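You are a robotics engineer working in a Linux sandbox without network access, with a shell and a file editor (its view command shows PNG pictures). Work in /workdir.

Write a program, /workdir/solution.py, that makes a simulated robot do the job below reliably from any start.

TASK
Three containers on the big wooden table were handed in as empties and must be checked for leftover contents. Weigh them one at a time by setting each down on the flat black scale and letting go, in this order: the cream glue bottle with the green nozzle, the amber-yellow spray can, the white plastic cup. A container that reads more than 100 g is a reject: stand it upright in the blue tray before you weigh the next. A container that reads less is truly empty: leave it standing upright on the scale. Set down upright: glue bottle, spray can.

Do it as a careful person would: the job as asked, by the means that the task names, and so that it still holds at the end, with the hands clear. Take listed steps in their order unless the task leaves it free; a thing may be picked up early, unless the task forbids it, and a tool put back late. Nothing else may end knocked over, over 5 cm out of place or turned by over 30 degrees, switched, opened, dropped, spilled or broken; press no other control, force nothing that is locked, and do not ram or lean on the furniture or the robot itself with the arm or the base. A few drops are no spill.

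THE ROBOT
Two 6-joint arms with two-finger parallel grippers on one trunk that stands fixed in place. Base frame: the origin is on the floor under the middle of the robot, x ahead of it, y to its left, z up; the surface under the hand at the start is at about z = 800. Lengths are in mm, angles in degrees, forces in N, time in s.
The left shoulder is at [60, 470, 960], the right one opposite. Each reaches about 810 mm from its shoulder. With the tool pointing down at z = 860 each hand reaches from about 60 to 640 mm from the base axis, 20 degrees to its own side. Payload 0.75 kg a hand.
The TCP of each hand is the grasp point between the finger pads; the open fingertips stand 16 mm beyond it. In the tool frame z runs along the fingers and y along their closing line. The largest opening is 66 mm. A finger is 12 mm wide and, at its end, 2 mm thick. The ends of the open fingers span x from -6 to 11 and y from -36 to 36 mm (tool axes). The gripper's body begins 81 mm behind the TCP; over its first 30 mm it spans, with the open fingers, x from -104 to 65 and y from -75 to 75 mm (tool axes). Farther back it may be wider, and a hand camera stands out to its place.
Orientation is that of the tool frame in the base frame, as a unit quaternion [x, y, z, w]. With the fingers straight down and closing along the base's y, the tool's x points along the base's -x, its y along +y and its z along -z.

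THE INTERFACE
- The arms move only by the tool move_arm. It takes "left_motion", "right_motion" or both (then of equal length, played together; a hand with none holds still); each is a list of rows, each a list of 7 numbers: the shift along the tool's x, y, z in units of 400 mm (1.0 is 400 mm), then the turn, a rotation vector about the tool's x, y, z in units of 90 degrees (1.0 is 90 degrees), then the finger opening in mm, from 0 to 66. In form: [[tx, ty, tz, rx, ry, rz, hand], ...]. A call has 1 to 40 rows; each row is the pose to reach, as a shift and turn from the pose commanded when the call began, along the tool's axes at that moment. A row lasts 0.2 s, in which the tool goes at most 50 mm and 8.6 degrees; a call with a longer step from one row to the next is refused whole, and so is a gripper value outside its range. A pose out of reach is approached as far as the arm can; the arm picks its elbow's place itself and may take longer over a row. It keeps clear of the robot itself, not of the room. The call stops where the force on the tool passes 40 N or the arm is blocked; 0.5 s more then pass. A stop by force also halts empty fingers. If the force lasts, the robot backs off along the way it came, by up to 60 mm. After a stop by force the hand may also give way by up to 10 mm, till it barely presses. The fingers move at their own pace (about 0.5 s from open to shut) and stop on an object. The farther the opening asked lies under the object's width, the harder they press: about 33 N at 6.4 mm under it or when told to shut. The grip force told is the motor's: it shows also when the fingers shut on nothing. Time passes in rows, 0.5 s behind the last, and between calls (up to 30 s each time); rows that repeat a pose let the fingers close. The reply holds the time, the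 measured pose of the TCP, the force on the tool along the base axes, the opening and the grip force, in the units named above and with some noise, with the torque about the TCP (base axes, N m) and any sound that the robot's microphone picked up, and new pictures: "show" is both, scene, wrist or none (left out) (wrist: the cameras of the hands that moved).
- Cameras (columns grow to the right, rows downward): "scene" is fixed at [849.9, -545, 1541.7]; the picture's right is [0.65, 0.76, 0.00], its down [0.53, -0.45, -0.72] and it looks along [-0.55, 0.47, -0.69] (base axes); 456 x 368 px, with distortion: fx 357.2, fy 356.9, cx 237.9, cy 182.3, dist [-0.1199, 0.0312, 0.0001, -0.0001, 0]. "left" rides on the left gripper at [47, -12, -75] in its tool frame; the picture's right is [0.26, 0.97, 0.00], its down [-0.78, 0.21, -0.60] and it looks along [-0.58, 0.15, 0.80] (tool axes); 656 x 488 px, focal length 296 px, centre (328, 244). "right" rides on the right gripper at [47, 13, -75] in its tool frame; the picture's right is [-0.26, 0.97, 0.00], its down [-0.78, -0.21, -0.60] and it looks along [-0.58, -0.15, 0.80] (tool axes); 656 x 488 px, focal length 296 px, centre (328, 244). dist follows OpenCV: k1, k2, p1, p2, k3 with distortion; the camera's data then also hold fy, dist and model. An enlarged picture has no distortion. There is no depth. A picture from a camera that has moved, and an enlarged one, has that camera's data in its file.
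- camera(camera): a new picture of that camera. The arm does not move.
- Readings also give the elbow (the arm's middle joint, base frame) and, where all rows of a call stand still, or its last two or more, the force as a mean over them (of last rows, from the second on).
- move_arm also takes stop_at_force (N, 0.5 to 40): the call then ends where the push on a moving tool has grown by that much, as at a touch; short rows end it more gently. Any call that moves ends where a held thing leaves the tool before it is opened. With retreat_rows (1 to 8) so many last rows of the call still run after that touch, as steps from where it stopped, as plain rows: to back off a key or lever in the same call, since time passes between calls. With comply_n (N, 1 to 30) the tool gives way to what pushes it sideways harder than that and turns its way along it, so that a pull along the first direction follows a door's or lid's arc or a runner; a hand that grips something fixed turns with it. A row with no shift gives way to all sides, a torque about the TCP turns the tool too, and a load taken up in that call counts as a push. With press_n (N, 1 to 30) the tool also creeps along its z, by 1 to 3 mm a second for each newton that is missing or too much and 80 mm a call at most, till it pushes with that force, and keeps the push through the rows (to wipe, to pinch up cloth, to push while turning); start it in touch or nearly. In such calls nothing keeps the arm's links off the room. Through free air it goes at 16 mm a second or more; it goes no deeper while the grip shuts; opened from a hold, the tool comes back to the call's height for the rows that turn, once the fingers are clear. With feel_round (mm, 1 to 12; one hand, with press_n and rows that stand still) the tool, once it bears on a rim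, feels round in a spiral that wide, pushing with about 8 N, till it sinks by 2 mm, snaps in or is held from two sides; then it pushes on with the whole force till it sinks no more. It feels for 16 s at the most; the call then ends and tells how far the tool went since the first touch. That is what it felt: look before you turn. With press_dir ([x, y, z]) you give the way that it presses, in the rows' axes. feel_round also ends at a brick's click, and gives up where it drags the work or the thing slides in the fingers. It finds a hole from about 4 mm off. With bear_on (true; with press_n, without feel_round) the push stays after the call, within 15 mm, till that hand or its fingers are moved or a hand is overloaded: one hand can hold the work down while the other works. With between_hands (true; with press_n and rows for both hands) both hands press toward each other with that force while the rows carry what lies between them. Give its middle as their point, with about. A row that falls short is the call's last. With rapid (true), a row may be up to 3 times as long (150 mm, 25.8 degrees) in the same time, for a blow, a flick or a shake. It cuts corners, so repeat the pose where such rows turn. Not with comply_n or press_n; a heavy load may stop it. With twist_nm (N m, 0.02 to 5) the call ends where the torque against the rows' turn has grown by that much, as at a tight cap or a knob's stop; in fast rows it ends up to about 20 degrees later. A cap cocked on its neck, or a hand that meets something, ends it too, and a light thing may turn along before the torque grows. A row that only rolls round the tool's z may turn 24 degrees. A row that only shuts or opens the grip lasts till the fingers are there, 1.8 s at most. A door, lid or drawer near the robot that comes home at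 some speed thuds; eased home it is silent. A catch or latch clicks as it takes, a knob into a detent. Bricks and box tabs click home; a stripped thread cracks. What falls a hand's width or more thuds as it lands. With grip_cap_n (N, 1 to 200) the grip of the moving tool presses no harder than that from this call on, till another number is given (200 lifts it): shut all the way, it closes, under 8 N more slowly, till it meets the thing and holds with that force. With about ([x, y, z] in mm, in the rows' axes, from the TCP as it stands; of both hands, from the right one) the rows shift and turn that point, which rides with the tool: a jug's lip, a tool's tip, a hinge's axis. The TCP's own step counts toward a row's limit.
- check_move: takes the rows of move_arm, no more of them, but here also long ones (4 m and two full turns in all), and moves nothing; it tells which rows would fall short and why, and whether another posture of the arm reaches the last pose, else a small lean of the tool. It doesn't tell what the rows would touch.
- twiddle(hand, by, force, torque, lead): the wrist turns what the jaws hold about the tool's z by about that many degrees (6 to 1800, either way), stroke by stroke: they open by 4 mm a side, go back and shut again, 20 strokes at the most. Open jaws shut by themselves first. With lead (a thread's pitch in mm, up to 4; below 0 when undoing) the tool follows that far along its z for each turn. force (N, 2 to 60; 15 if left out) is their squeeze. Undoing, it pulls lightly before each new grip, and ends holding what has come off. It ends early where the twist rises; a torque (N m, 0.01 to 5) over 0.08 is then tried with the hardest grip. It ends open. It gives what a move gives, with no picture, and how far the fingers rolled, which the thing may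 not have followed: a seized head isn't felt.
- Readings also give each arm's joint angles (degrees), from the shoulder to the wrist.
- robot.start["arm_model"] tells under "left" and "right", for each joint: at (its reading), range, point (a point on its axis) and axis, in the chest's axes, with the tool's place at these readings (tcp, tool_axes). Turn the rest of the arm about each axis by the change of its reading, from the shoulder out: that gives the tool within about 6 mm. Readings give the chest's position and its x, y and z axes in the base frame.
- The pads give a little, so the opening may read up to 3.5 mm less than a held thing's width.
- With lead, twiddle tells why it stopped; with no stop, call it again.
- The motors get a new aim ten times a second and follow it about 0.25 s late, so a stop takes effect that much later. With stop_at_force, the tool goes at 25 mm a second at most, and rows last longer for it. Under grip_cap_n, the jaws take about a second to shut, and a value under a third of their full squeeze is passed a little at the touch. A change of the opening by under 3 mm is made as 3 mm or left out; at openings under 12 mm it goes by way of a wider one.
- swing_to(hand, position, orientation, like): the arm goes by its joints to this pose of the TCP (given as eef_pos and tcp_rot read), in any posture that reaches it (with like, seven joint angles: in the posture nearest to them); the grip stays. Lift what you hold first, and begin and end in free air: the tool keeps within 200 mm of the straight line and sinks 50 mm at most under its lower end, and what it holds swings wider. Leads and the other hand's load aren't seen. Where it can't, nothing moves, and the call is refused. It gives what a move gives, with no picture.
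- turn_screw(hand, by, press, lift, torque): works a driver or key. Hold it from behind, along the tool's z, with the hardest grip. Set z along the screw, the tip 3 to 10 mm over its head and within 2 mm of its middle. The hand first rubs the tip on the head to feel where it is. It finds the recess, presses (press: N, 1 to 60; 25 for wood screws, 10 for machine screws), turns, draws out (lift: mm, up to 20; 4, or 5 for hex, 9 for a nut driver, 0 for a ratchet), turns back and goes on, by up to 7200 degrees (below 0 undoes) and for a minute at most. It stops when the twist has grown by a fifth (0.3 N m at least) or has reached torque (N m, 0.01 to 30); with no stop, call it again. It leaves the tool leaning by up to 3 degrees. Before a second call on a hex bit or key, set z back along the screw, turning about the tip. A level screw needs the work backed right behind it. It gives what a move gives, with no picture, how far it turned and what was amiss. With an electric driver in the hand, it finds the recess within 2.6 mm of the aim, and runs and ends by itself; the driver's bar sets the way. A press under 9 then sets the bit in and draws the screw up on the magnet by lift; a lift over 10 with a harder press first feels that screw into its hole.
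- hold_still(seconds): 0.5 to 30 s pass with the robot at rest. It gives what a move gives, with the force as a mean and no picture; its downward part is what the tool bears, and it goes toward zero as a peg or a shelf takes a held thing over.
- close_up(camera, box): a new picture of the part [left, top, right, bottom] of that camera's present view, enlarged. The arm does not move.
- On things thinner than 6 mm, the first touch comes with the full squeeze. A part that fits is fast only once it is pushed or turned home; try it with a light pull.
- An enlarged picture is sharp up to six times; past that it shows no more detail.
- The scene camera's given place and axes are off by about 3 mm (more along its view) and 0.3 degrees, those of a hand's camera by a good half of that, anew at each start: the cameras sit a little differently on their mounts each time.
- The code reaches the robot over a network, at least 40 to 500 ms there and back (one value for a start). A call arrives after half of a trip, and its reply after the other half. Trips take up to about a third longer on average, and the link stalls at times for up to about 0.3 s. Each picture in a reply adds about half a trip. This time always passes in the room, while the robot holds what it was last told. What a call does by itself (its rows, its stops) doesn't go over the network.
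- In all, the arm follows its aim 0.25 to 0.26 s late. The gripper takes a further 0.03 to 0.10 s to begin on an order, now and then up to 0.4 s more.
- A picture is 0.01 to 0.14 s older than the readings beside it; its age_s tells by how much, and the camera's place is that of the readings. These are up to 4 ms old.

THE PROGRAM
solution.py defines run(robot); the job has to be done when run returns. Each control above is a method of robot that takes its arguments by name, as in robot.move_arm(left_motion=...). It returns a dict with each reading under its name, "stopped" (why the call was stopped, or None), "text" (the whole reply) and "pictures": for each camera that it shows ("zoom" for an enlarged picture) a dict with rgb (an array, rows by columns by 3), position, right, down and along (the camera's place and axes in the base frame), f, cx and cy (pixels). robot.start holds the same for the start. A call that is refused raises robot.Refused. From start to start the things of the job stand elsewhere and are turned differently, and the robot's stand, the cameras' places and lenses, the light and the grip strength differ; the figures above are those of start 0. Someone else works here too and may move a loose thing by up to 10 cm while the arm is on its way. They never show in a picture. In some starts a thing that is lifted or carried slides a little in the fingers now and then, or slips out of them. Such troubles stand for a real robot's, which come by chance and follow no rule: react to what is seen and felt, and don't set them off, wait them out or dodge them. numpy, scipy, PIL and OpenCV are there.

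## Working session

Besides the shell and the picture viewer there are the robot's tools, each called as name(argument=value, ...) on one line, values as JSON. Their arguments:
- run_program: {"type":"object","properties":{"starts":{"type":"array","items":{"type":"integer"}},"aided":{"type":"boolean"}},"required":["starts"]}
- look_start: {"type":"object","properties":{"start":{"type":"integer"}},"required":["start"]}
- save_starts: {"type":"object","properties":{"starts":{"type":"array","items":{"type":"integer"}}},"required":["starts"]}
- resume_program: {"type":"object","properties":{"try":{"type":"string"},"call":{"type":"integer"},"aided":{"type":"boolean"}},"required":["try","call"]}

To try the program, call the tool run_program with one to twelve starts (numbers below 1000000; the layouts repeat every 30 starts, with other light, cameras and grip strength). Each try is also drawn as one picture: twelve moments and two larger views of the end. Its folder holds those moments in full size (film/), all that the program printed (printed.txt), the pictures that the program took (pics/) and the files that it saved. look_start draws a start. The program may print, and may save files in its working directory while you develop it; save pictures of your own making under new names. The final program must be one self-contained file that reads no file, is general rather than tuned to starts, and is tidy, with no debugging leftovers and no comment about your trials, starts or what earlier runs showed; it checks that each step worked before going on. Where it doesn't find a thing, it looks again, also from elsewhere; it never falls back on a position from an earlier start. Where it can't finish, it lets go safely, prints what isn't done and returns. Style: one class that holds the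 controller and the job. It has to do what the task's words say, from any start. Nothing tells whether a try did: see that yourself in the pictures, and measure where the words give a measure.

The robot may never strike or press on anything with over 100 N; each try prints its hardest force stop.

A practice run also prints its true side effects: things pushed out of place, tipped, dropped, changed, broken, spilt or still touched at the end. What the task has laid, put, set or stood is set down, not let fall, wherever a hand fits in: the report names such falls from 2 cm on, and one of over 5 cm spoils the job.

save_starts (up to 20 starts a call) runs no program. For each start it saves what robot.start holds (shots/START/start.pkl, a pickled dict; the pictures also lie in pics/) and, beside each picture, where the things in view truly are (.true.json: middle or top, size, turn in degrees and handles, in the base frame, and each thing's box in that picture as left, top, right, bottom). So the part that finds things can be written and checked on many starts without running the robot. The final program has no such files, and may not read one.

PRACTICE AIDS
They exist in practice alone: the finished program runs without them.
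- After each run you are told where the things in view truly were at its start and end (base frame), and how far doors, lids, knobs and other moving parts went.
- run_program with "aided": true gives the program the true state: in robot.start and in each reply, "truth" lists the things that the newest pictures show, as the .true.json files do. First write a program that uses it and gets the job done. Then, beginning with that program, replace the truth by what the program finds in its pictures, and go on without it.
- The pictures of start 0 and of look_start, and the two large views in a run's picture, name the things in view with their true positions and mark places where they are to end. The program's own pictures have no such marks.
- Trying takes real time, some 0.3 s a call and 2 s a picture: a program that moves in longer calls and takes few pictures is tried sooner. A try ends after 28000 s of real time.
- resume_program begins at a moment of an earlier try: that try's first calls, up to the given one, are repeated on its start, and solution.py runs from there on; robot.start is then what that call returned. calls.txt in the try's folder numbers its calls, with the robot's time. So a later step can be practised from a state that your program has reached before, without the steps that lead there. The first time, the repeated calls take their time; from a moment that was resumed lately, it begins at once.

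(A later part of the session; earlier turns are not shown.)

```bash
cd /workdir && cat dev/p1.py
```

```text
    # ------------------------------------------------------------------ looking

    def take(self, camera):
        return self.tag(self.robot.camera(camera=camera)["pictures"][camera], camera)

    def tag(self, pic, camera):
        """Names a picture's camera; a hand's picture gets the corrected place and its fingers masked."""
        pic = dict(pic, camera=camera)
        if camera == "scene":
            return pic
        tcp, axes = self.pose(camera)
        width = self.width(camera)
        if width > OPEN - 0.5 and pic["rgb"].shape == self.backdrop[camera].shape + (3,):
            self.find_fingers(pic, tcp, axes)
        pic["position"] = pic["position"] + axes @ self.mount[camera]
        mask = np.zeros(pic["rgb"].shape[:2], np.uint8)
        for sign in (1, -1):
            corners = (FINGER_HULL + [0, (width - OPEN) / 2, 0]) * [1, sign, 1]
            pixels = np.column_stack(self.project(pic, tcp + corners @ axes.T))
            cv2.fillConvexPoly(mask, cv2.convexHull(pixels.round().astype(np.int32)), 1)
        pic["fingers"] = mask > 0
        skew = axes @ self.skew[camera] @ axes.T
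        pic["position"] = tcp + skew @ (pic["position"] - tcp)
        for key in ("right", "down", "along"):
            pic[key] = skew @ pic[key]
        return pic

    def find_fingers(self, pic, tcp, axes):
        """Corrects the hand camera's place on its mount by where the open fingertips show."""
        hand = pic["camera"]
        light = cv2.GaussianBlur(pic["rgb"][..., 1].astype(np.float32), (0, 0), 0.7) / self.wood[hand][1]
        self.backdrop[hand] = np.maximum(self.backdrop[hand], light)
        dark = (1 - np.clip(self.backdrop[hand], 0.25, 1.0)).astype(np.float32)
        run = np.linspace(0, 1, 8)[:, None]
        local = np.vstack([(a + run * np.subtract(b, a)) * [1, s, 1] for a, b, _ in FINGER_EDGES for s in (1, -1)])
        out = np.vstack([np.tile(unit(np.multiply(o, [1, s, 1])), (8, 1)) for _, _, o in FINGER_EDGES for s in (1, -1)])

        def score(shifts, reach):
            points = tcp + (local - shifts[:, None]) @ axes.T
            outline = points, out @ axes.T, np.ones(len(local)), np.full(len(local), 3.0)
            return self.contrast(pic, dark, outline, reach)[0] - 0.01 * np.square(shifts).sum(axis=1)

        self.mount[hand] = self.climb(score, np.zeros(3), np.full(3, 1.5), 3.0, 0.9)

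    def zoom(self, pic, point, half):
        """An enlarged picture of what lies within half mm of a point; None if that is out of view."""
        u, v = self.project(pic, point)
        height, width = pic["rgb"].shape[:2]
        if not (0 < u < width and 0 < v < height):
            return None
        size = max(half * pic["f"] / ((point - pic["position"]) @ pic["along"]), height / 12)
        box = np.clip([u - size, v - size, u + size, v + size], 0, [width, height] * 2)
        reply = self.robot.close_up(camera=pic["camera"], box=[int(b) for b in box])
        return self.tag(reply["pictures"]["zoom"], pic["camera"])

    def floor_under(self, point):
        """Height of what a thing stands on at this place."""
        for box, bed in BEDS.items():
            if box in self.at and self.inset(box, point) > 0:
                return TABLE + bed["at"][2]
        return TABLE

    def on_box(self, box, local):
        """Points given in a box's own axes, in the base frame."""
        return self.at[box][:3] + local @ turned(self.at[box][3] * UP).T

    def inset(self, name, points):
        """How far points lie inside a box's footprint."""
        pose, (length, width, _) = self.at[name], BOXES[name]["size"]
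        local = (points[..., :2] - pose[:2]) @ [1, 1j] * np.exp(-1j * pose[3])
        return np.minimum(length / 2 - np.abs(local.real), width / 2 - np.abs(local.imag))

    def search(self, pic, name):
        """Looks for a thing round its last place, or all over the table if it has none. True if found."""
        centre, span = np.array([*np.mean(ZONE, axis=1), TABLE]), np.ptp(ZONE, axis=1) / 2
        if name in self.at:
            centre, span = self.at[name][:3], (120, 120)
        by_hand = pic["camera"] != "scene"
        pose, quality = self.fit(pic, name, centre, span, rise=18 * (by_hand and name in ROUND))
        self.trace("search", pic["camera"], name, round(quality, 2), pose[:4])
        if quality < FOUND[name]:
            return False
        height = TABLE if name in BOXES else self.floor_under(pose)
        if not by_hand and abs(height - pose[2]) > 5:
            pose = self.fit(pic, name, np.array([*pose[:2], height]), (35, 35))[0]
        self.at[name] = np.array([*pose[:2], height, pose[3]])
        return True

    def survey(self, names):
        """Brings the places of these things up to date from the scene camera; returns those it missed."""
        pic = self.take("scene")
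        return [name for name in names if not self.search(pic, name)]

    def locate(self, names):
        """Finds things, with the hands' cameras where the scene camera fails and their place is unknown."""
        missing = [name for name in self.survey(names) if name not in self.at]
        for place, turn, tilt in LOOKOUTS:
            for hand, sign in (("left", 1), ("right", -1)):
                if missing:
                    self.travel(hand, np.multiply(place, [1, sign, 1]), self.frame(np.radians(turn * sign), tilt))
                    pic = self.take(hand)
                    missing = [name for name in self.survey(missing) if not self.search(pic, name)]
        return missing

    # ------------------------------------------------------------------ moving

    def pose(self, hand):
        return np.array(self.now[hand + "_eef_pos"]), Rotation.from_quat(self.now[hand + "_tcp_rot"]).as_matrix()

    def width(self, hand):
        return self.now[hand + "_gripper_width"]

    @staticmethod
    def frame(heading, tilt):
        """Tool axes with the fingers closing level and tilted up from straight down along heading."""
        return Rotation.from_euler("yz", [np.pi - np.radians(tilt), heading]).as_matrix()

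    @staticmethod
    def heading(hand, points):
        return np.arctan2(points[..., 1] - SHOULDER[hand][1], points[..., 0] - SHOULDER[hand][0])

    def move(self, hand, path, pace=40.0, hold=0, **options):
        """Goes through (position, axes) poses as they are read, pace mm a row; returns why it stopped."""
        poses = [self.pose(hand)]
        for position, axes in path:
            start, begun = poses[-1]
            turn = Rotation.from_matrix(begun.T @ axes).as_rotvec()
            count = int(np.ceil(max(np.linalg.norm(position - start) / pace, np.linalg.norm(turn) / 0.12, 1)))
            poses += [(start + (position - start) * k / count, begun @ turned(turn * k / count))
                      for k in range(1, count + 1)]
        poses += poses[-1:] * hold
        for first in range(0, len(poses) - 1, 40):
            start, begun = poses[first]
            turns = [Rotation.from_matrix(begun.T @ axes).as_rotvec() for _, axes in poses[first + 1:first + 41]]
            rows = [[*(self.aim[hand].T @ (position - start) / 400), *(turn / (np.pi / 2)), self.opening[hand]]
                    for (position, _), turn in zip(poses[first + 1:], turns)]
            self.now = self.robot.move_arm(**{hand + "_motion": np.array(rows).tolist()}, **options)
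            self.aim[hand] = self.aim[hand] @ turned(turns[-1])
            ended = self.now["stopped"] or "out of reach" in self.now["text"]
            if ended or Rotation.from_matrix(self.aim[hand].T @ self.pose(hand)[1]).magnitude() > 0.07:
                self.aim[hand] = self.pose(hand)[1]
            if ended:
                break
        return self.now["stopped"]

    def follow(self, hand, path, pace, within):
        """Goes along a path, makes up for what the soft joints fall short by, and checks the arrival."""
        for _ in range(5):
            stopped = self.move(hand, path, pace)
            if stopped:
                raise RuntimeError(stopped)
            misses = [np.linalg.norm(self.pose(hand)[0] - position) for position, _ in path]
            if misses[-1] < within:
                return
            path = path[np.argmin(misses):] if misses[-1] > 50 else path[-1:]
        if misses[-1] > 2 * within + 4:
            raise RuntimeError(f"the {hand} hand fell short by {misses[-1]:.0f} mm")

    def grip(self, hand, opening):
        """Opens or shuts the fingers and waits until they have come to rest."""
        self.opening[hand] = opening
        for _ in range(5):
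            width = self.width(hand)
            self.move(hand, [self.pose(hand)], hold=2)
            if abs(width - self.width(hand)) < 0.5:
                break

    def travel(self, hand, position, axes):
        """Takes an empty hand to a pose by way of a height above everything."""
        start, begun = self.pose(hand)
        path = [(np.array([*start[:2], max(start[2], HIGH + 15)]), begun)]
        goal = np.array([*position[:2], max(position[2], HIGH + 15)])
        swing = np.array([self.heading(hand, start), self.heading(hand, goal)])
        radius = np.linalg.norm(np.array([start, goal])[:, :2] - SHOULDER[hand][:2], axis=1)
        turn = Rotation.from_matrix(begun.T @ axes).as_rotvec()
        count = 1 + int(abs(swing[1] - swing[0]) / 0.35)
        for share in np.arange(1, count + 1) / count:
            angle, far = swing @ [1 - share, share], radius @ [1 - share, share]
            height = path[0][0][2] * (1 - share) + goal[2] * share
            path.append((np.array([*(SHOULDER[hand][:2] + far * np.array([np.cos(angle), np.sin(angle)])), height]),
                         begun @ turned(turn * share)))
        self.follow(hand, path + [(position, axes)], 45.0, 30.0)

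    def park(self, hand):
        """Takes an empty hand up and out of the way."""
        place = np.multiply(PARK, [1, 1 if hand == "left" else -1, 1])
        for _ in range(3):
            try:
                if np.linalg.norm(self.pose(hand)[0] - place) > 40:
                    self.travel(hand, place, self.frame(self.heading(hand, place), 25))
                return
            except RuntimeError as trouble:
                print(f"{hand} hand: {trouble}")
        raise RuntimeError(f"the {hand} hand can't be taken out of the way")

    # ------------------------------------------------------------------ room

    def clearance(self, points, but=()):
        """Distance of points from the nearest known thing."""
        best = np.full(points.shape[:-1], 200.0)
        for name, pose in self.at.items():
            if name in but:
                continue
            if name in BOXES:
                inset = self.inset(name, points)
                solids = [(np.abs(inset - 3) - 3 if name == "tray" else -inset, BOXES[name]["size"][2])]
            else:
                far = np.linalg.norm(points[..., :2] - pose[:2], axis=-1)
                solids = [(far - radius, height) for radius, height in GRASP[name]["bulk"]]
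            for aside, height in solids:
                above = points[..., 2] - pose[2] - height
                best = np.minimum(best, np.where((aside > 0) & (above > 0), np.hypot(aside, above),
                                                 np.maximum(aside, above)))
        return best

    def hand_room(self, tcps, headings, tilt, but=()):
        """Clearance of a hand at each of these places and headings."""
        local = HAND @ self.frame(0.0, tilt).T
        flat = local[:, :2] @ [1, 1j] * np.exp(1j * np.asarray(headings))[..., None]
        points = tcps[..., None, :] + np.stack([flat.real, flat.imag, np.broadcast_to(local[:, 2], flat.shape)], -1)
        return self.clearance(points, but).min(axis=-1)

    @staticmethod
    def posture(hold, feet):
        """The wrist's distance from the shoulder, and its bend in degrees, with the held thing's foot here."""
        shoulder, tilt = SHOULDER[hold["hand"]], np.radians(hold["tilt"])
        far = np.linalg.norm(feet[..., :2] - shoulder[:2], axis=-1) - WRIST * np.sin(tilt)
        high = feet[..., 2] + GRASP[hold["name"]]["height"] + WRIST * np.cos(tilt) - shoulder[2]
        stretch = np.hypot(far, high)
        fold = np.arccos(np.clip((FOREARM ** 2 + stretch ** 2 - UPPER_ARM ** 2) / (2 * FOREARM * stretch), -1, 1))
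        return stretch, 90 + np.degrees(np.arctan2(high, far) - fold - tilt)

    def bearing(self, hold, feet):
        """The way the hand points over these places: from its shoulder, but swerving from a straight wrist."""
        bend = self.posture(hold, feet * [1, 1, 0] + TABLE * UP)[1]
        least = np.radians(2 * np.clip(EASY_BEND - 3 - bend, 0, 10))
        way = np.sign(hold["swerve"] or SHOULDER[hold["hand"]][1])
        return self.heading(hold["hand"], feet) + way * np.maximum(abs(hold["swerve"]), least)

    @staticmethod
    def grasp_point(hold, foot, axes):
        """The TCP's place for holding, with these tool axes, a thing whose foot is here."""
        grasp = GRASP[hold["name"]]
        aside = unit(axes[:, 1] * [1, 1, 0])
        return (foot + grasp["height"] * UP + grasp["beyond"] * np.cross(aside, UP)
                + hold["wall"] * grasp["aside"] * aside)

    def choose_hold(self, name, goal):
        """The hand and tilt that keep the arm and wrist off straight, and the swerve and side with most room."""
        foot, (least, best, most) = self.at[name][:3], GRASP[name]["tilts"]
        places = np.array([foot, goal])

        def strain(hold):
            stretch = np.maximum(self.posture(hold, places + LIFT * UP)[0].max() - EASY_STRETCH, 0)
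            straight = np.maximum(EASY_BEND - self.posture(hold, places)[1], 0)
            return stretch ** 2 / 40 + straight ** 2 @ [0.3, 0.08] + 0.2 * abs(hold["tilt"] - best)

        def merit(hold):
            heading = self.heading(hold["hand"], foot) + hold["swerve"]
            axes = self.frame(heading, hold["tilt"])
            way = self.grasp_point(hold, foot, axes) - np.arange(0, 131, 26.0)[:, None] * axes[:, 2]
            room = self.hand_room(way, heading, hold["tilt"], (name, "scale")).min()
            return min(room, 30) - 20 * abs(hold["swerve"]) + 0.01 * room

        arm = min((dict(name=name, hand=hand, tilt=tilt) for hand in SHOULDER for tilt in range(least, most + 1)),
                  key=strain)
        return max((dict(arm, swerve=swerve, wall=wall)
                    for swerve in np.radians([0, 10, -10, 20, -20, 35, -35]) for wall in (1, -1)), key=merit)

    def room_at(self, hold, feet):
        """Clearance of the held thing and of the hand from the other containers, at each of these places."""
        name = hold["name"]
        headings = self.bearing(hold, feet)
        offset = self.grasp_point(hold, np.zeros(3), self.frame(0.0, hold["tilt"]))
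        flat = offset[:2] @ [1, 1j] * np.exp(1j * headings)
        tcps = feet + np.column_stack([flat.real, flat.imag, np.full(len(feet), offset[2])])
        return np.minimum(self.hand_room(tcps, headings, hold["tilt"], (name, "scale")),
                          self.clearance(feet, (name, *BOXES)) - GRASP[name]["bulk"][0][0])

    def spot(self, hold, box):
        """A place on the pan or in the tray: off the edges, clear of the others, and in easy reach."""
        half = np.array(BEDS[box]["half"])
        local = np.stack(np.meshgrid(*(np.linspace(15 - h, h - 15, 41) for h in half), [0]), axis=-1).reshape(-1, 3)
        feet = self.on_box(box, local + BEDS[box]["at"])
        margin = (half - np.abs(local[:, :2])).min(axis=1) - GRASP[hold["name"]]["bulk"][0][0]
        room = self.room_at(hold, feet)
        arms = SHOULDER if box == "scale" else [hold["hand"]]
        far = np.max([np.linalg.norm(feet[:, :2] - SHOULDER[arm][:2], axis=1) for arm in arms], axis=0)
        score = np.minimum(margin, 50) + 3 * np.minimum(margin, 15) - 2 * np.maximum(far - EASY_RANGE, 0)
        score += np.minimum(room, 50) / 2 + 8 * np.minimum(room, 10)
        return feet[np.argmax(score - 3 * self.heading(hold["hand"], feet))]

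    def route(self, hold, start, goal, height):
        """A level way for the held thing's foot that keeps it and the hand clear, or None."""
        low, high = np.minimum(start[:2], goal[:2]) - 135, np.maximum(start[:2], goal[:2]) + [15, 135]
        x, y = np.meshgrid(np.arange(max(low[0], ZONE[0][0] + 20), high[0], 10.0),
                           np.arange(low[1], high[1], 10.0), indexing="ij")
        feet = np.dstack([x, y, np.full_like(x, height)]).reshape(-1, 3)
        room = self.room_at(hold, feet)
        far = np.linalg.norm(feet[:, :2] - SHOULDER[hold["hand"]][:2], axis=1)
        cost = 1 + np.square(np.maximum(45 - room, 0) / 10) + np.maximum(280 - far, 0)
        index = np.arange(len(feet)).reshape(x.shape)
        edges = []
        for i, j in ((1, 0), (0, 1), (1, 1), (1, -1), (2, 1), (1, 2), (2, -1), (1, -2)):
            a = index[:x.shape[0] - i, max(-j, 0):x.shape[1] - max(j, 0)].ravel()
            b = a + i * x.shape[1] + j
            edges.append((np.hypot(i, j) * (cost[a] + cost[b]), a, b))
        length, a, b = map(np.concatenate, zip(*edges))
        first, last = (np.linalg.norm(feet[:, :2] - p[:2], axis=1).argmin() for p in (start, goal))
        before = dijkstra(coo_matrix((length, (a, b)), (len(feet),) * 2).tocsr(), False, first, True)[1]
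        cells = [last]
        while cells[-1] != first:
            cells.append(before[cells[-1]])
        if room[cells].min() < min(12, room[first], room[last]):
            return None
        way = np.vstack([[*start[:2], height], feet[cells[-2:0:-1]], [*goal[:2], height]])
        way[1:-1] = (way[:-2] + way[1:-1] + way[2:]) / 3
        return way

    # ------------------------------------------------------------------ handling

    def sight(self, hand, name, expected, span, rise, strict=1.0):
        """A thing's mark and upright in the tool's true axes, from the hand's camera; None if it isn't there."""
        tcp, axes = self.pose(hand)
        pose, quality = self.fit(self.take(hand), name, expected, (span, span), rise=rise,
                                 lean=0.0 if name == "bottle" else 0.04)
        self.q = round(quality, 2)
        if quality < strict * SEEN[name] or np.any(np.abs(pose[:3] - expected) > np.add([span, span, rise], 14)):
            return None
        true = axes @ self.skew[hand]
        return dict(tcp=tcp, axes=axes, mark=true.T @ (pose[:3] + ROUND[name]["mark"] * UP - tcp),
                    up=None if name == "bottle" else true.T @ unit(np.array([*pose[4:6], 1.0])))

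    def reckon(self, hand, name, sights, guess):
        """From several sights of a standing thing: the hand's true skew, and the foot's place as read."""
        last = sights[-1]
        rows = [np.hstack([np.zeros((3, 3)), np.eye(3)]) / 0.06]
        values = [Rotation.from_matrix(self.skew[hand].T @ guess).as_rotvec() / 0.06]
        for sight in sights:
            true = sight["axes"] @ self.skew[hand]
            doubt = np.linalg.norm(sight["tcp"] - last["tcp"]) * 0.006 + np.linalg.norm(sight["mark"]) * 0.002
            weight = np.diag(1 / (np.array([1.2, 0.5, 2.0]) + doubt * np.array([2, 1, 3]))) @ true.T
            rows.append(weight @ np.hstack([np.eye(3), true @ np.cross(np.eye(3), sight["mark"])]))
            values.append(weight @ (sight["tcp"] + true @ sight["mark"]))
            if sight["up"] is not None:
                weight = np.diag([1 / 0.06, 1 / 0.015, 1 / 0.06]) @ true.T
                rows.append(weight @ np.hstack([np.zeros((3, 3)), true @ np.cross(np.eye(3), sight["up"])]))
                values.append(weight @ (true @ sight["up"] - UP))
        answer = np.linalg.lstsq(np.vstack(rows), np.concatenate(values), rcond=None)[0]
        self.skew[hand] = self.skew[hand] @ turned(answer[3:])
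        return last["tcp"] + last["axes"] @ self.skew[hand] @ last["mark"] - ROUND[name]["mark"] * UP

    def grasp_pose(self, hold, foot):
        """The TCP's place and its axes, as read, to grip a thing; the fingers roll until they close level."""
        hand = hold["hand"]
        axes = self.frame(self.heading(hand, foot) + hold["swerve"], hold["tilt"])
        true = axes @ self.skew[hand]
        slant = true[2, 1] + hold["wall"] * np.radians(GRASP[hold["name"]]["slope"])
        axes = axes @ turned(np.clip(slant / true[2, 0], -0.15, 0.15) * UP)
        return self.grasp_point(hold, foot, axes @ self.skew[hand]), axes

    def halt(self, hand, tcp, axes, back, dip=0.0):
        """The pose this far back along the fingers, less dip times that in height; the wrist keeps off the shoulder."""
        ahead = unit((tcp - SHOULDER[hand]) * [1, 1, 0])
        position = tcp - back * (axes @ self.skew[hand][:, 2] + dip * UP)
        short = 55 - (position - WRIST * axes[:, 2] - SHOULDER[hand]) @ ahead
        return position + np.clip(short, 0, 0.4 * back) * ahead, axes

    def close_in(self, hold):
        """Brings the open fingers up to a thing under the hand's camera; returns its foot as read."""
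        hand, name = hold["hand"], hold["name"]
        grasp = GRASP[name]
        self.skew[hand] = guess = turned(0.6 * Rotation.from_matrix(self.skew[hand]).as_rotvec())
        foot = self.at[name][:3] - self.offset(hand, self.at[name])
        self.opening[hand] = OPEN
        self.travel(hand, *self.halt(hand, *self.grasp_pose(hold, foot), grasp["halts"][0]))
        sights, halts, nudges = [], list(grasp["halts"][1:]), 0
        while True:
            sights.append(self.sight(hand, name, foot, *((14, 14) if sights else (42, 36))))
            if sights[-1] is not None:
                foot = self.reckon(hand, name, sights, guess)
            if sights[-1] is None or Rotation.from_matrix(self.skew[hand]).magnitude() > 0.2:
                self.skew[hand] = guess
                del self.at[name]
                raise RuntimeError("it is not where it was")
            tcp, axes = self.grasp_pose(hold, foot)
            across = self.pose(hand)[1] @ self.skew[hand][:, 1]
            miss = (tcp - self.pose(hand)[0]) @ across
            self.trace("sight", hand, name, axes.T @ (tcp - self.pose(hand)[0]), round(miss, 1), foot, self.q)
            if halts:
                back = halts.pop(0)
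                self.follow(hand, [self.halt(hand, tcp, axes, back, 0 if halts else grasp["dip"])], 20.0,
                            20.0 if halts else 8.0)
            elif abs(miss) > grasp["play"] and nudges < 6:
                nudges += 1
                self.move(hand, [(self.pose(hand)[0] + miss * across, self.pose(hand)[1])])
            else:
                return foot

    def pick(self, hold):
        """Grips a thing and records how it sits in the fingers. Where it fills them, they try from a new side."""
        hand, name = hold["hand"], hold["name"]
        least, most = GRASP[name]["width"]
        for twist in np.radians([0, 15, 23, 8]) * np.sign(hold["swerve"] or SHOULDER[hand][1]):
            trial = dict(hold, swerve=hold["swerve"] + twist)
            foot = self.close_in(trial)
            self.follow(hand, [(self.grasp_pose(trial, foot)[0], self.pose(hand)[1])], 8.0, 4.0)
            self.trace("in", hold["tilt"], round(np.degrees(trial["swerve"])), self.grasp_pose(trial, foot)[0] - self.pose(hand)[0])
            self.grip(hand, 0.0)
            self.trace("grip")
            if self.width(hand) <= max(most, OPEN - 1.4):
                break
            self.let_go(hand, name)
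        if not least <= self.width(hand) <= most:
            raise RuntimeError("the grip missed")
        shift = turned(-self.heading(hand, foot) * UP) @ (self.at[name][:3] - foot)
        if np.linalg.norm(shift[:2]) > 28:
            shift[:2] = self.shift[hand][:2]
        self.shift[hand] = shift
        self.at[name][:3] = foot + self.offset(hand, foot)
        tcp, axes = self.pose(hand)
        self.hold = dict(hold, foot=axes.T @ (foot - tcp), axes=turned(-np.arctan2(axes[1, 2], axes[0, 2]) * UP) @ axes,
                         mark=(axes @ self.skew[hand]).T @ (foot + ROUND[name]["mark"] * UP - tcp))

    def offset(self, hand, point):
        """How far the TCP truly lies from where it is read, as last seen at a grasp."""
        return turned(self.heading(hand, point) * UP) @ self.shift[hand]

    def carry_pose(self, foot):
        """The pose, as read, that puts the held thing's foot here."""
        foot = foot - self.offset(self.hold["hand"], foot)
        axes = turned(self.bearing(self.hold, foot) * UP) @ self.hold["axes"]
        return foot - axes @ self.hold["foot"], axes

    def held_foot(self):
        """Where the held thing's foot is now."""
        tcp, axes = self.pose(self.hold["hand"])
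        foot = tcp + axes @ self.hold["foot"]
        return foot + self.offset(self.hold["hand"], foot)

    def slide(self):
        """How far the held thing has sunk in the fingers, as the hand's camera sees it."""
        hand, name, mark = self.hold["hand"], self.hold["name"], self.hold["mark"]
        if self.width(hand) < GRASP[name]["width"][0]:
            raise RuntimeError("it slipped from the fingers")
        tcp, axes = self.pose(hand)
        true = axes @ self.skew[hand]
        sight = self.sight(hand, name, tcp + true @ mark - (ROUND[name]["mark"] + 18) * UP, 5, 28, strict=0.75)
        self.trace("slide", name, self.q, sight and true @ (sight["mark"] - mark))
        return 0.0 if sight is None else max((true @ (mark - sight["mark"]))[2], 0.0)

    def carry(self, box):
        """Takes the held thing, just high enough, to a free spot on the pan or in the tray; returns the spot."""
        hand, name = self.hold["hand"], self.hold["name"]
        height = TABLE + BOXES[box]["size"][2] + LIFT
        self.survey([box] + [other for other in ORDER if other != name])
        for _ in range(3):
            goal, start, bed = self.spot(self.hold, box), self.held_foot(), self.at[box]
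            way = self.route(self.hold, start, goal, max(height, self.at[name][2] + LIFT))
            if way is None:
                way = np.array([[*place[:2], TABLE + 235] for place in (start, goal)])
            self.follow(hand, [self.carry_pose(way[0])], 12.0, 5.0)
            if self.slide() > GRASP[name]["slack"]:
                raise RuntimeError("it slid in the fingers")
            self.follow(hand, [self.carry_pose(foot) for foot in way[1:]], 25.0, 30.0)
            self.trace("carried", self.held_foot() - goal)
            self.survey([box])
            if np.linalg.norm(self.at[box][:2] - bed[:2]) < 20:
                self.at[box] = bed
                break
        self.follow(hand, [self.carry_pose(goal + (12 + self.slide()) * UP)], 12.0, 4.0)
        return goal

    def touch_down(self, hand):
        """Lets the hand sink under a light push until it gets no farther."""
        for push in (4, 5, 5, 6, 6, 6, 6, 6):
            height = self.pose(hand)[0][2]
            self.move(hand, [self.pose(hand)], hold=9, press_n=push, press_dir=list(-self.aim[hand][2]))
            if push > 4 and height - self.pose(hand)[0][2] < 1.0:
                break

    def let_go(self, hand, name):
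        """Opens the fingers and backs the hand off along them; out of the cup it rises first."""
        self.grip(hand, GRASP[name]["release"])
        tcp, axes = self.pose(hand)
        first = UP if name == "cup" else -axes @ self.skew[hand][:, 2] - GRASP[name]["dip"] * UP
        path = [(tcp + first * far, axes) for far in (5, 10, 20, 30, 40, 50, 65)]
        self.move(hand, path + [self.halt(hand, tcp, axes, GRASP[name]["halts"][0])], 25.0)

    def set_down(self, goal):
        """Lowers the held thing until it stands, lets go, and looks whether it stands there."""
        hand, name = self.hold["hand"], self.hold["name"]
        self.touch_down(hand)
        self.trace("down", self.held_foot() - goal)
        self.let_go(hand, name)
        self.at[name][:3] = goal
        if self.sight(hand, name, goal - self.offset(hand, goal), 22, 18, strict=0.8) is None:
            self.grip(hand, 0.0)
            raise RuntimeError("it doesn't stand where it was put")
        self.hold = None
        self.trace("stands", self.q)

    def recover(self, hand, name):
        """After a mishap: stands what is still held back where it last stood, and frees the hand."""
        if self.hold and self.width(hand) > 1.5:
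            home, foot = self.at[name][:3], self.held_foot()
            if np.linalg.norm(foot[:2] - home[:2]) > 15:
                way = self.route(self.hold, foot, home, foot[2] + 10)
                for place in [] if way is None else way[::3].tolist() + [way[-1]]:
                    self.move(hand, [self.carry_pose(np.array(place))], 12.0)
            self.touch_down(hand)
        self.hold = None
        self.let_go(hand, name)
```

```bash
cd /workdir && cat dev/p2.py dev/e4.py
```

```text
    # ------------------------------------------------------------------ weighing

    @staticmethod
    def lettering(digits):
        """The dark strokes of the display for this number, at three pixels a millimetre."""
        lefts = np.append(55.6 * np.arange(len(digits)), 55.6 * len(digits) + 27.8)
        width = lefts[-1] + 61.1
        size = 3 * min(0.22, 51.7 / width)
        image = np.zeros((60, 162), np.uint8)
        for left, sign in zip(lefts - width / 2, digits + "g"):
            line = (np.reshape(STROKES[sign], (-1, 2)) * [1, -1] + [left, 24]) * size + [80.5, 29.5]
            cv2.polylines(image, [np.int32(16 * line)], False, 255, round(11 * size), cv2.LINE_AA, 4)
        return cv2.GaussianBlur(image.astype(np.float32), (0, 0), 1.5)

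    def decipher(self, pic, pose):
        """The number on the display that lies at this pose, and how well its lettering matches."""
        across, up = np.meshgrid(np.arange(88.5, -89, -1) / 3, np.arange(35.5, -36, -1) / 3)
        flat = (up + 1j * across) * np.exp(1j * pose[3])
        points = pose[:3] + np.dstack([flat.real, flat.imag, np.ones(flat.shape)])
        grey = np.nan_to_num(self.sample(pic, pic["rgb"].astype(np.float32).mean(axis=2), points))
        grey = cv2.GaussianBlur(grey, (0, 0), 1.0) + 1
        ink = 1 - grey / cv2.morphologyEx(grey, cv2.MORPH_CLOSE, np.ones((17, 17)))

        def likeness(digits):
            return cv2.matchTemplate(ink, self.lettering(digits), cv2.TM_CCOEFF_NORMED).max()

        guesses = []
        for count in (1, 2, 3, 4):
            digits = "8" * count
            for k in 2 * list(range(count)):
                digits = max((digits[:k] + digit + digits[k + 1:] for digit in "0123456789"), key=likeness)
            guesses.append(digits)
        best = max(guesses, key=likeness)
        return int(best), likeness(best)

    def read_display(self, camera):
        """The grams that this camera sees on the display, or None if it is partly hidden or not legible."""
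        display = self.on_box("scale", DISPLAY_AT)
        span = 35 if camera == "scene" else 70
        pic = self.take(camera)
        line = self.on_box("scale", DISPLAY_AT + np.linspace(-28, 28, 8)[:, None] * [0, 1, 0])
        rays = line + np.arange(0, 300, 5.0)[:, None, None] * unit(pic["position"] - line)
        pic = self.zoom(pic, display, span + 35) if self.clearance(rays, BOXES).min() > 6 else None
        if pic is None:
            self.trace("read", camera, "hidden")
            return None
        grams, likeness = self.decipher(pic, self.fit(pic, "display", display, (span, span),
                                                      rise=8 * (camera != "scene"))[0])
        self.trace("read", camera, grams, round(float(likeness), 2))
        return grams if likeness > LEGIBLE else None

    def read_scale(self):
        """The steady reading; the hands' cameras step in where glare or a container hides it from afar."""
        for camera, tilt in (("scene", 0), ("left", 15), ("right", 25), ("left", 30), ("right", 5), ("left", 0)):
            if camera != "scene":
                display = self.on_box("scale", DISPLAY_AT)
                axes = self.frame(self.heading(camera, display), tilt)
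                self.travel(camera, display - axes @ [-40, 0, 335], axes)
            first = self.read_display(camera)
            second = None if first is None else self.read_display(camera)
            if camera != "scene":
                self.park(camera)
            if second is not None and abs(first - second) <= 2:
                return second
        raise RuntimeError("the display can't be read")

    # ------------------------------------------------------------------ the job

    def bring(self, name, box):
        """Stands a container on the scale or in the tray."""
        for _ in range(ATTEMPTS):
            for missing in set(self.locate([*BEDS, *ORDER])) & {name, *BEDS}:
                raise RuntimeError(f"the {missing} is not seen standing anywhere")
            hold = self.choose_hold(name, self.on_box(box, BEDS[box]["at"]))
            hand = hold["hand"]
            self.trace("hand", hand)
            self.park("left" if hand == "right" else "right")
            try:
                self.pick(hold)
                self.set_down(self.carry(box))
                return
            except (RuntimeError, self.robot.Refused) as trouble:
                print(f"{name}: {trouble}")
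                self.trace("trouble", trouble)
                self.recover(hand, name)
            finally:
                self.park(hand)
        raise RuntimeError(f"the {name} did not get to the {box}")

    def weigh(self, name, load):
        """Stands a container on the scale and returns the grams that it adds to the load there."""
        for _ in range(3):
            self.bring(name, "scale")
            grams = self.read_scale() - load
            if grams > 2:
                return grams
        raise RuntimeError(f"the scale doesn't show the weight of the {name}")

    def work(self):
        """Weighs and sorts the containers in their order, then checks that all still stand where they belong."""
        sorted_to, load = {}, 0
        try:
            for name in ORDER:
                grams = self.weigh(name, load)
                print(f"{name}: {grams} g")
                if grams > LIMIT:
                    self.bring(name, "tray")
                else:
                    load += grams
                sorted_to[name] = "tray" if grams > LIMIT else "scale"
            self.survey([*BEDS, *ORDER])
            for name, box in list(sorted_to.items()):
                if self.inset(box, self.at[name]) < 25:
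                    del sorted_to[name]
                    self.bring(name, box)
                    sorted_to[name] = box
            print("Done:", ", ".join(f"{name} stands on the {box}" for name, box in sorted_to.items()))
        except (RuntimeError, self.robot.Refused) as trouble:
            print(f"Not done: {', '.join(name for name in ORDER if name not in sorted_to)} ({trouble})")

    def trace(self,tag,*a):
        np.set_printoptions(precision=1,suppress=True,linewidth=200)
        if tag=='hand': self.hand=a[0]
        h=getattr(self,'hand','left'); n=self.now
        f=open('log.txt','a')
        if tag=='sight':
            print(f"{n['clock']:.0f} sight",*a,Rotation.from_matrix(self.skew[h]).as_rotvec(degrees=True),np.array(n[h+'_joint angles'])[4:].round(),file=f)
        elif tag in('read','slide','search','hand','stands','note'): print(f"{n['clock']:.0f}",tag,*a,file=f)
        else: print(f"{n['clock']:.0f}",tag,*a,np.array(n[h+'_eef_pos']),np.array(n[h+'_ft_force']),n[h+'_gripper_width'],n[h+'_finger_force'],np.array(n[h+'_joint angles'])[4:].round(),file=f)
        f.close()
        if tag=='trouble': self.robot.camera(camera=h); self.robot.camera(camera='scene')

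def run(robot):
    Job(robot).work()
```

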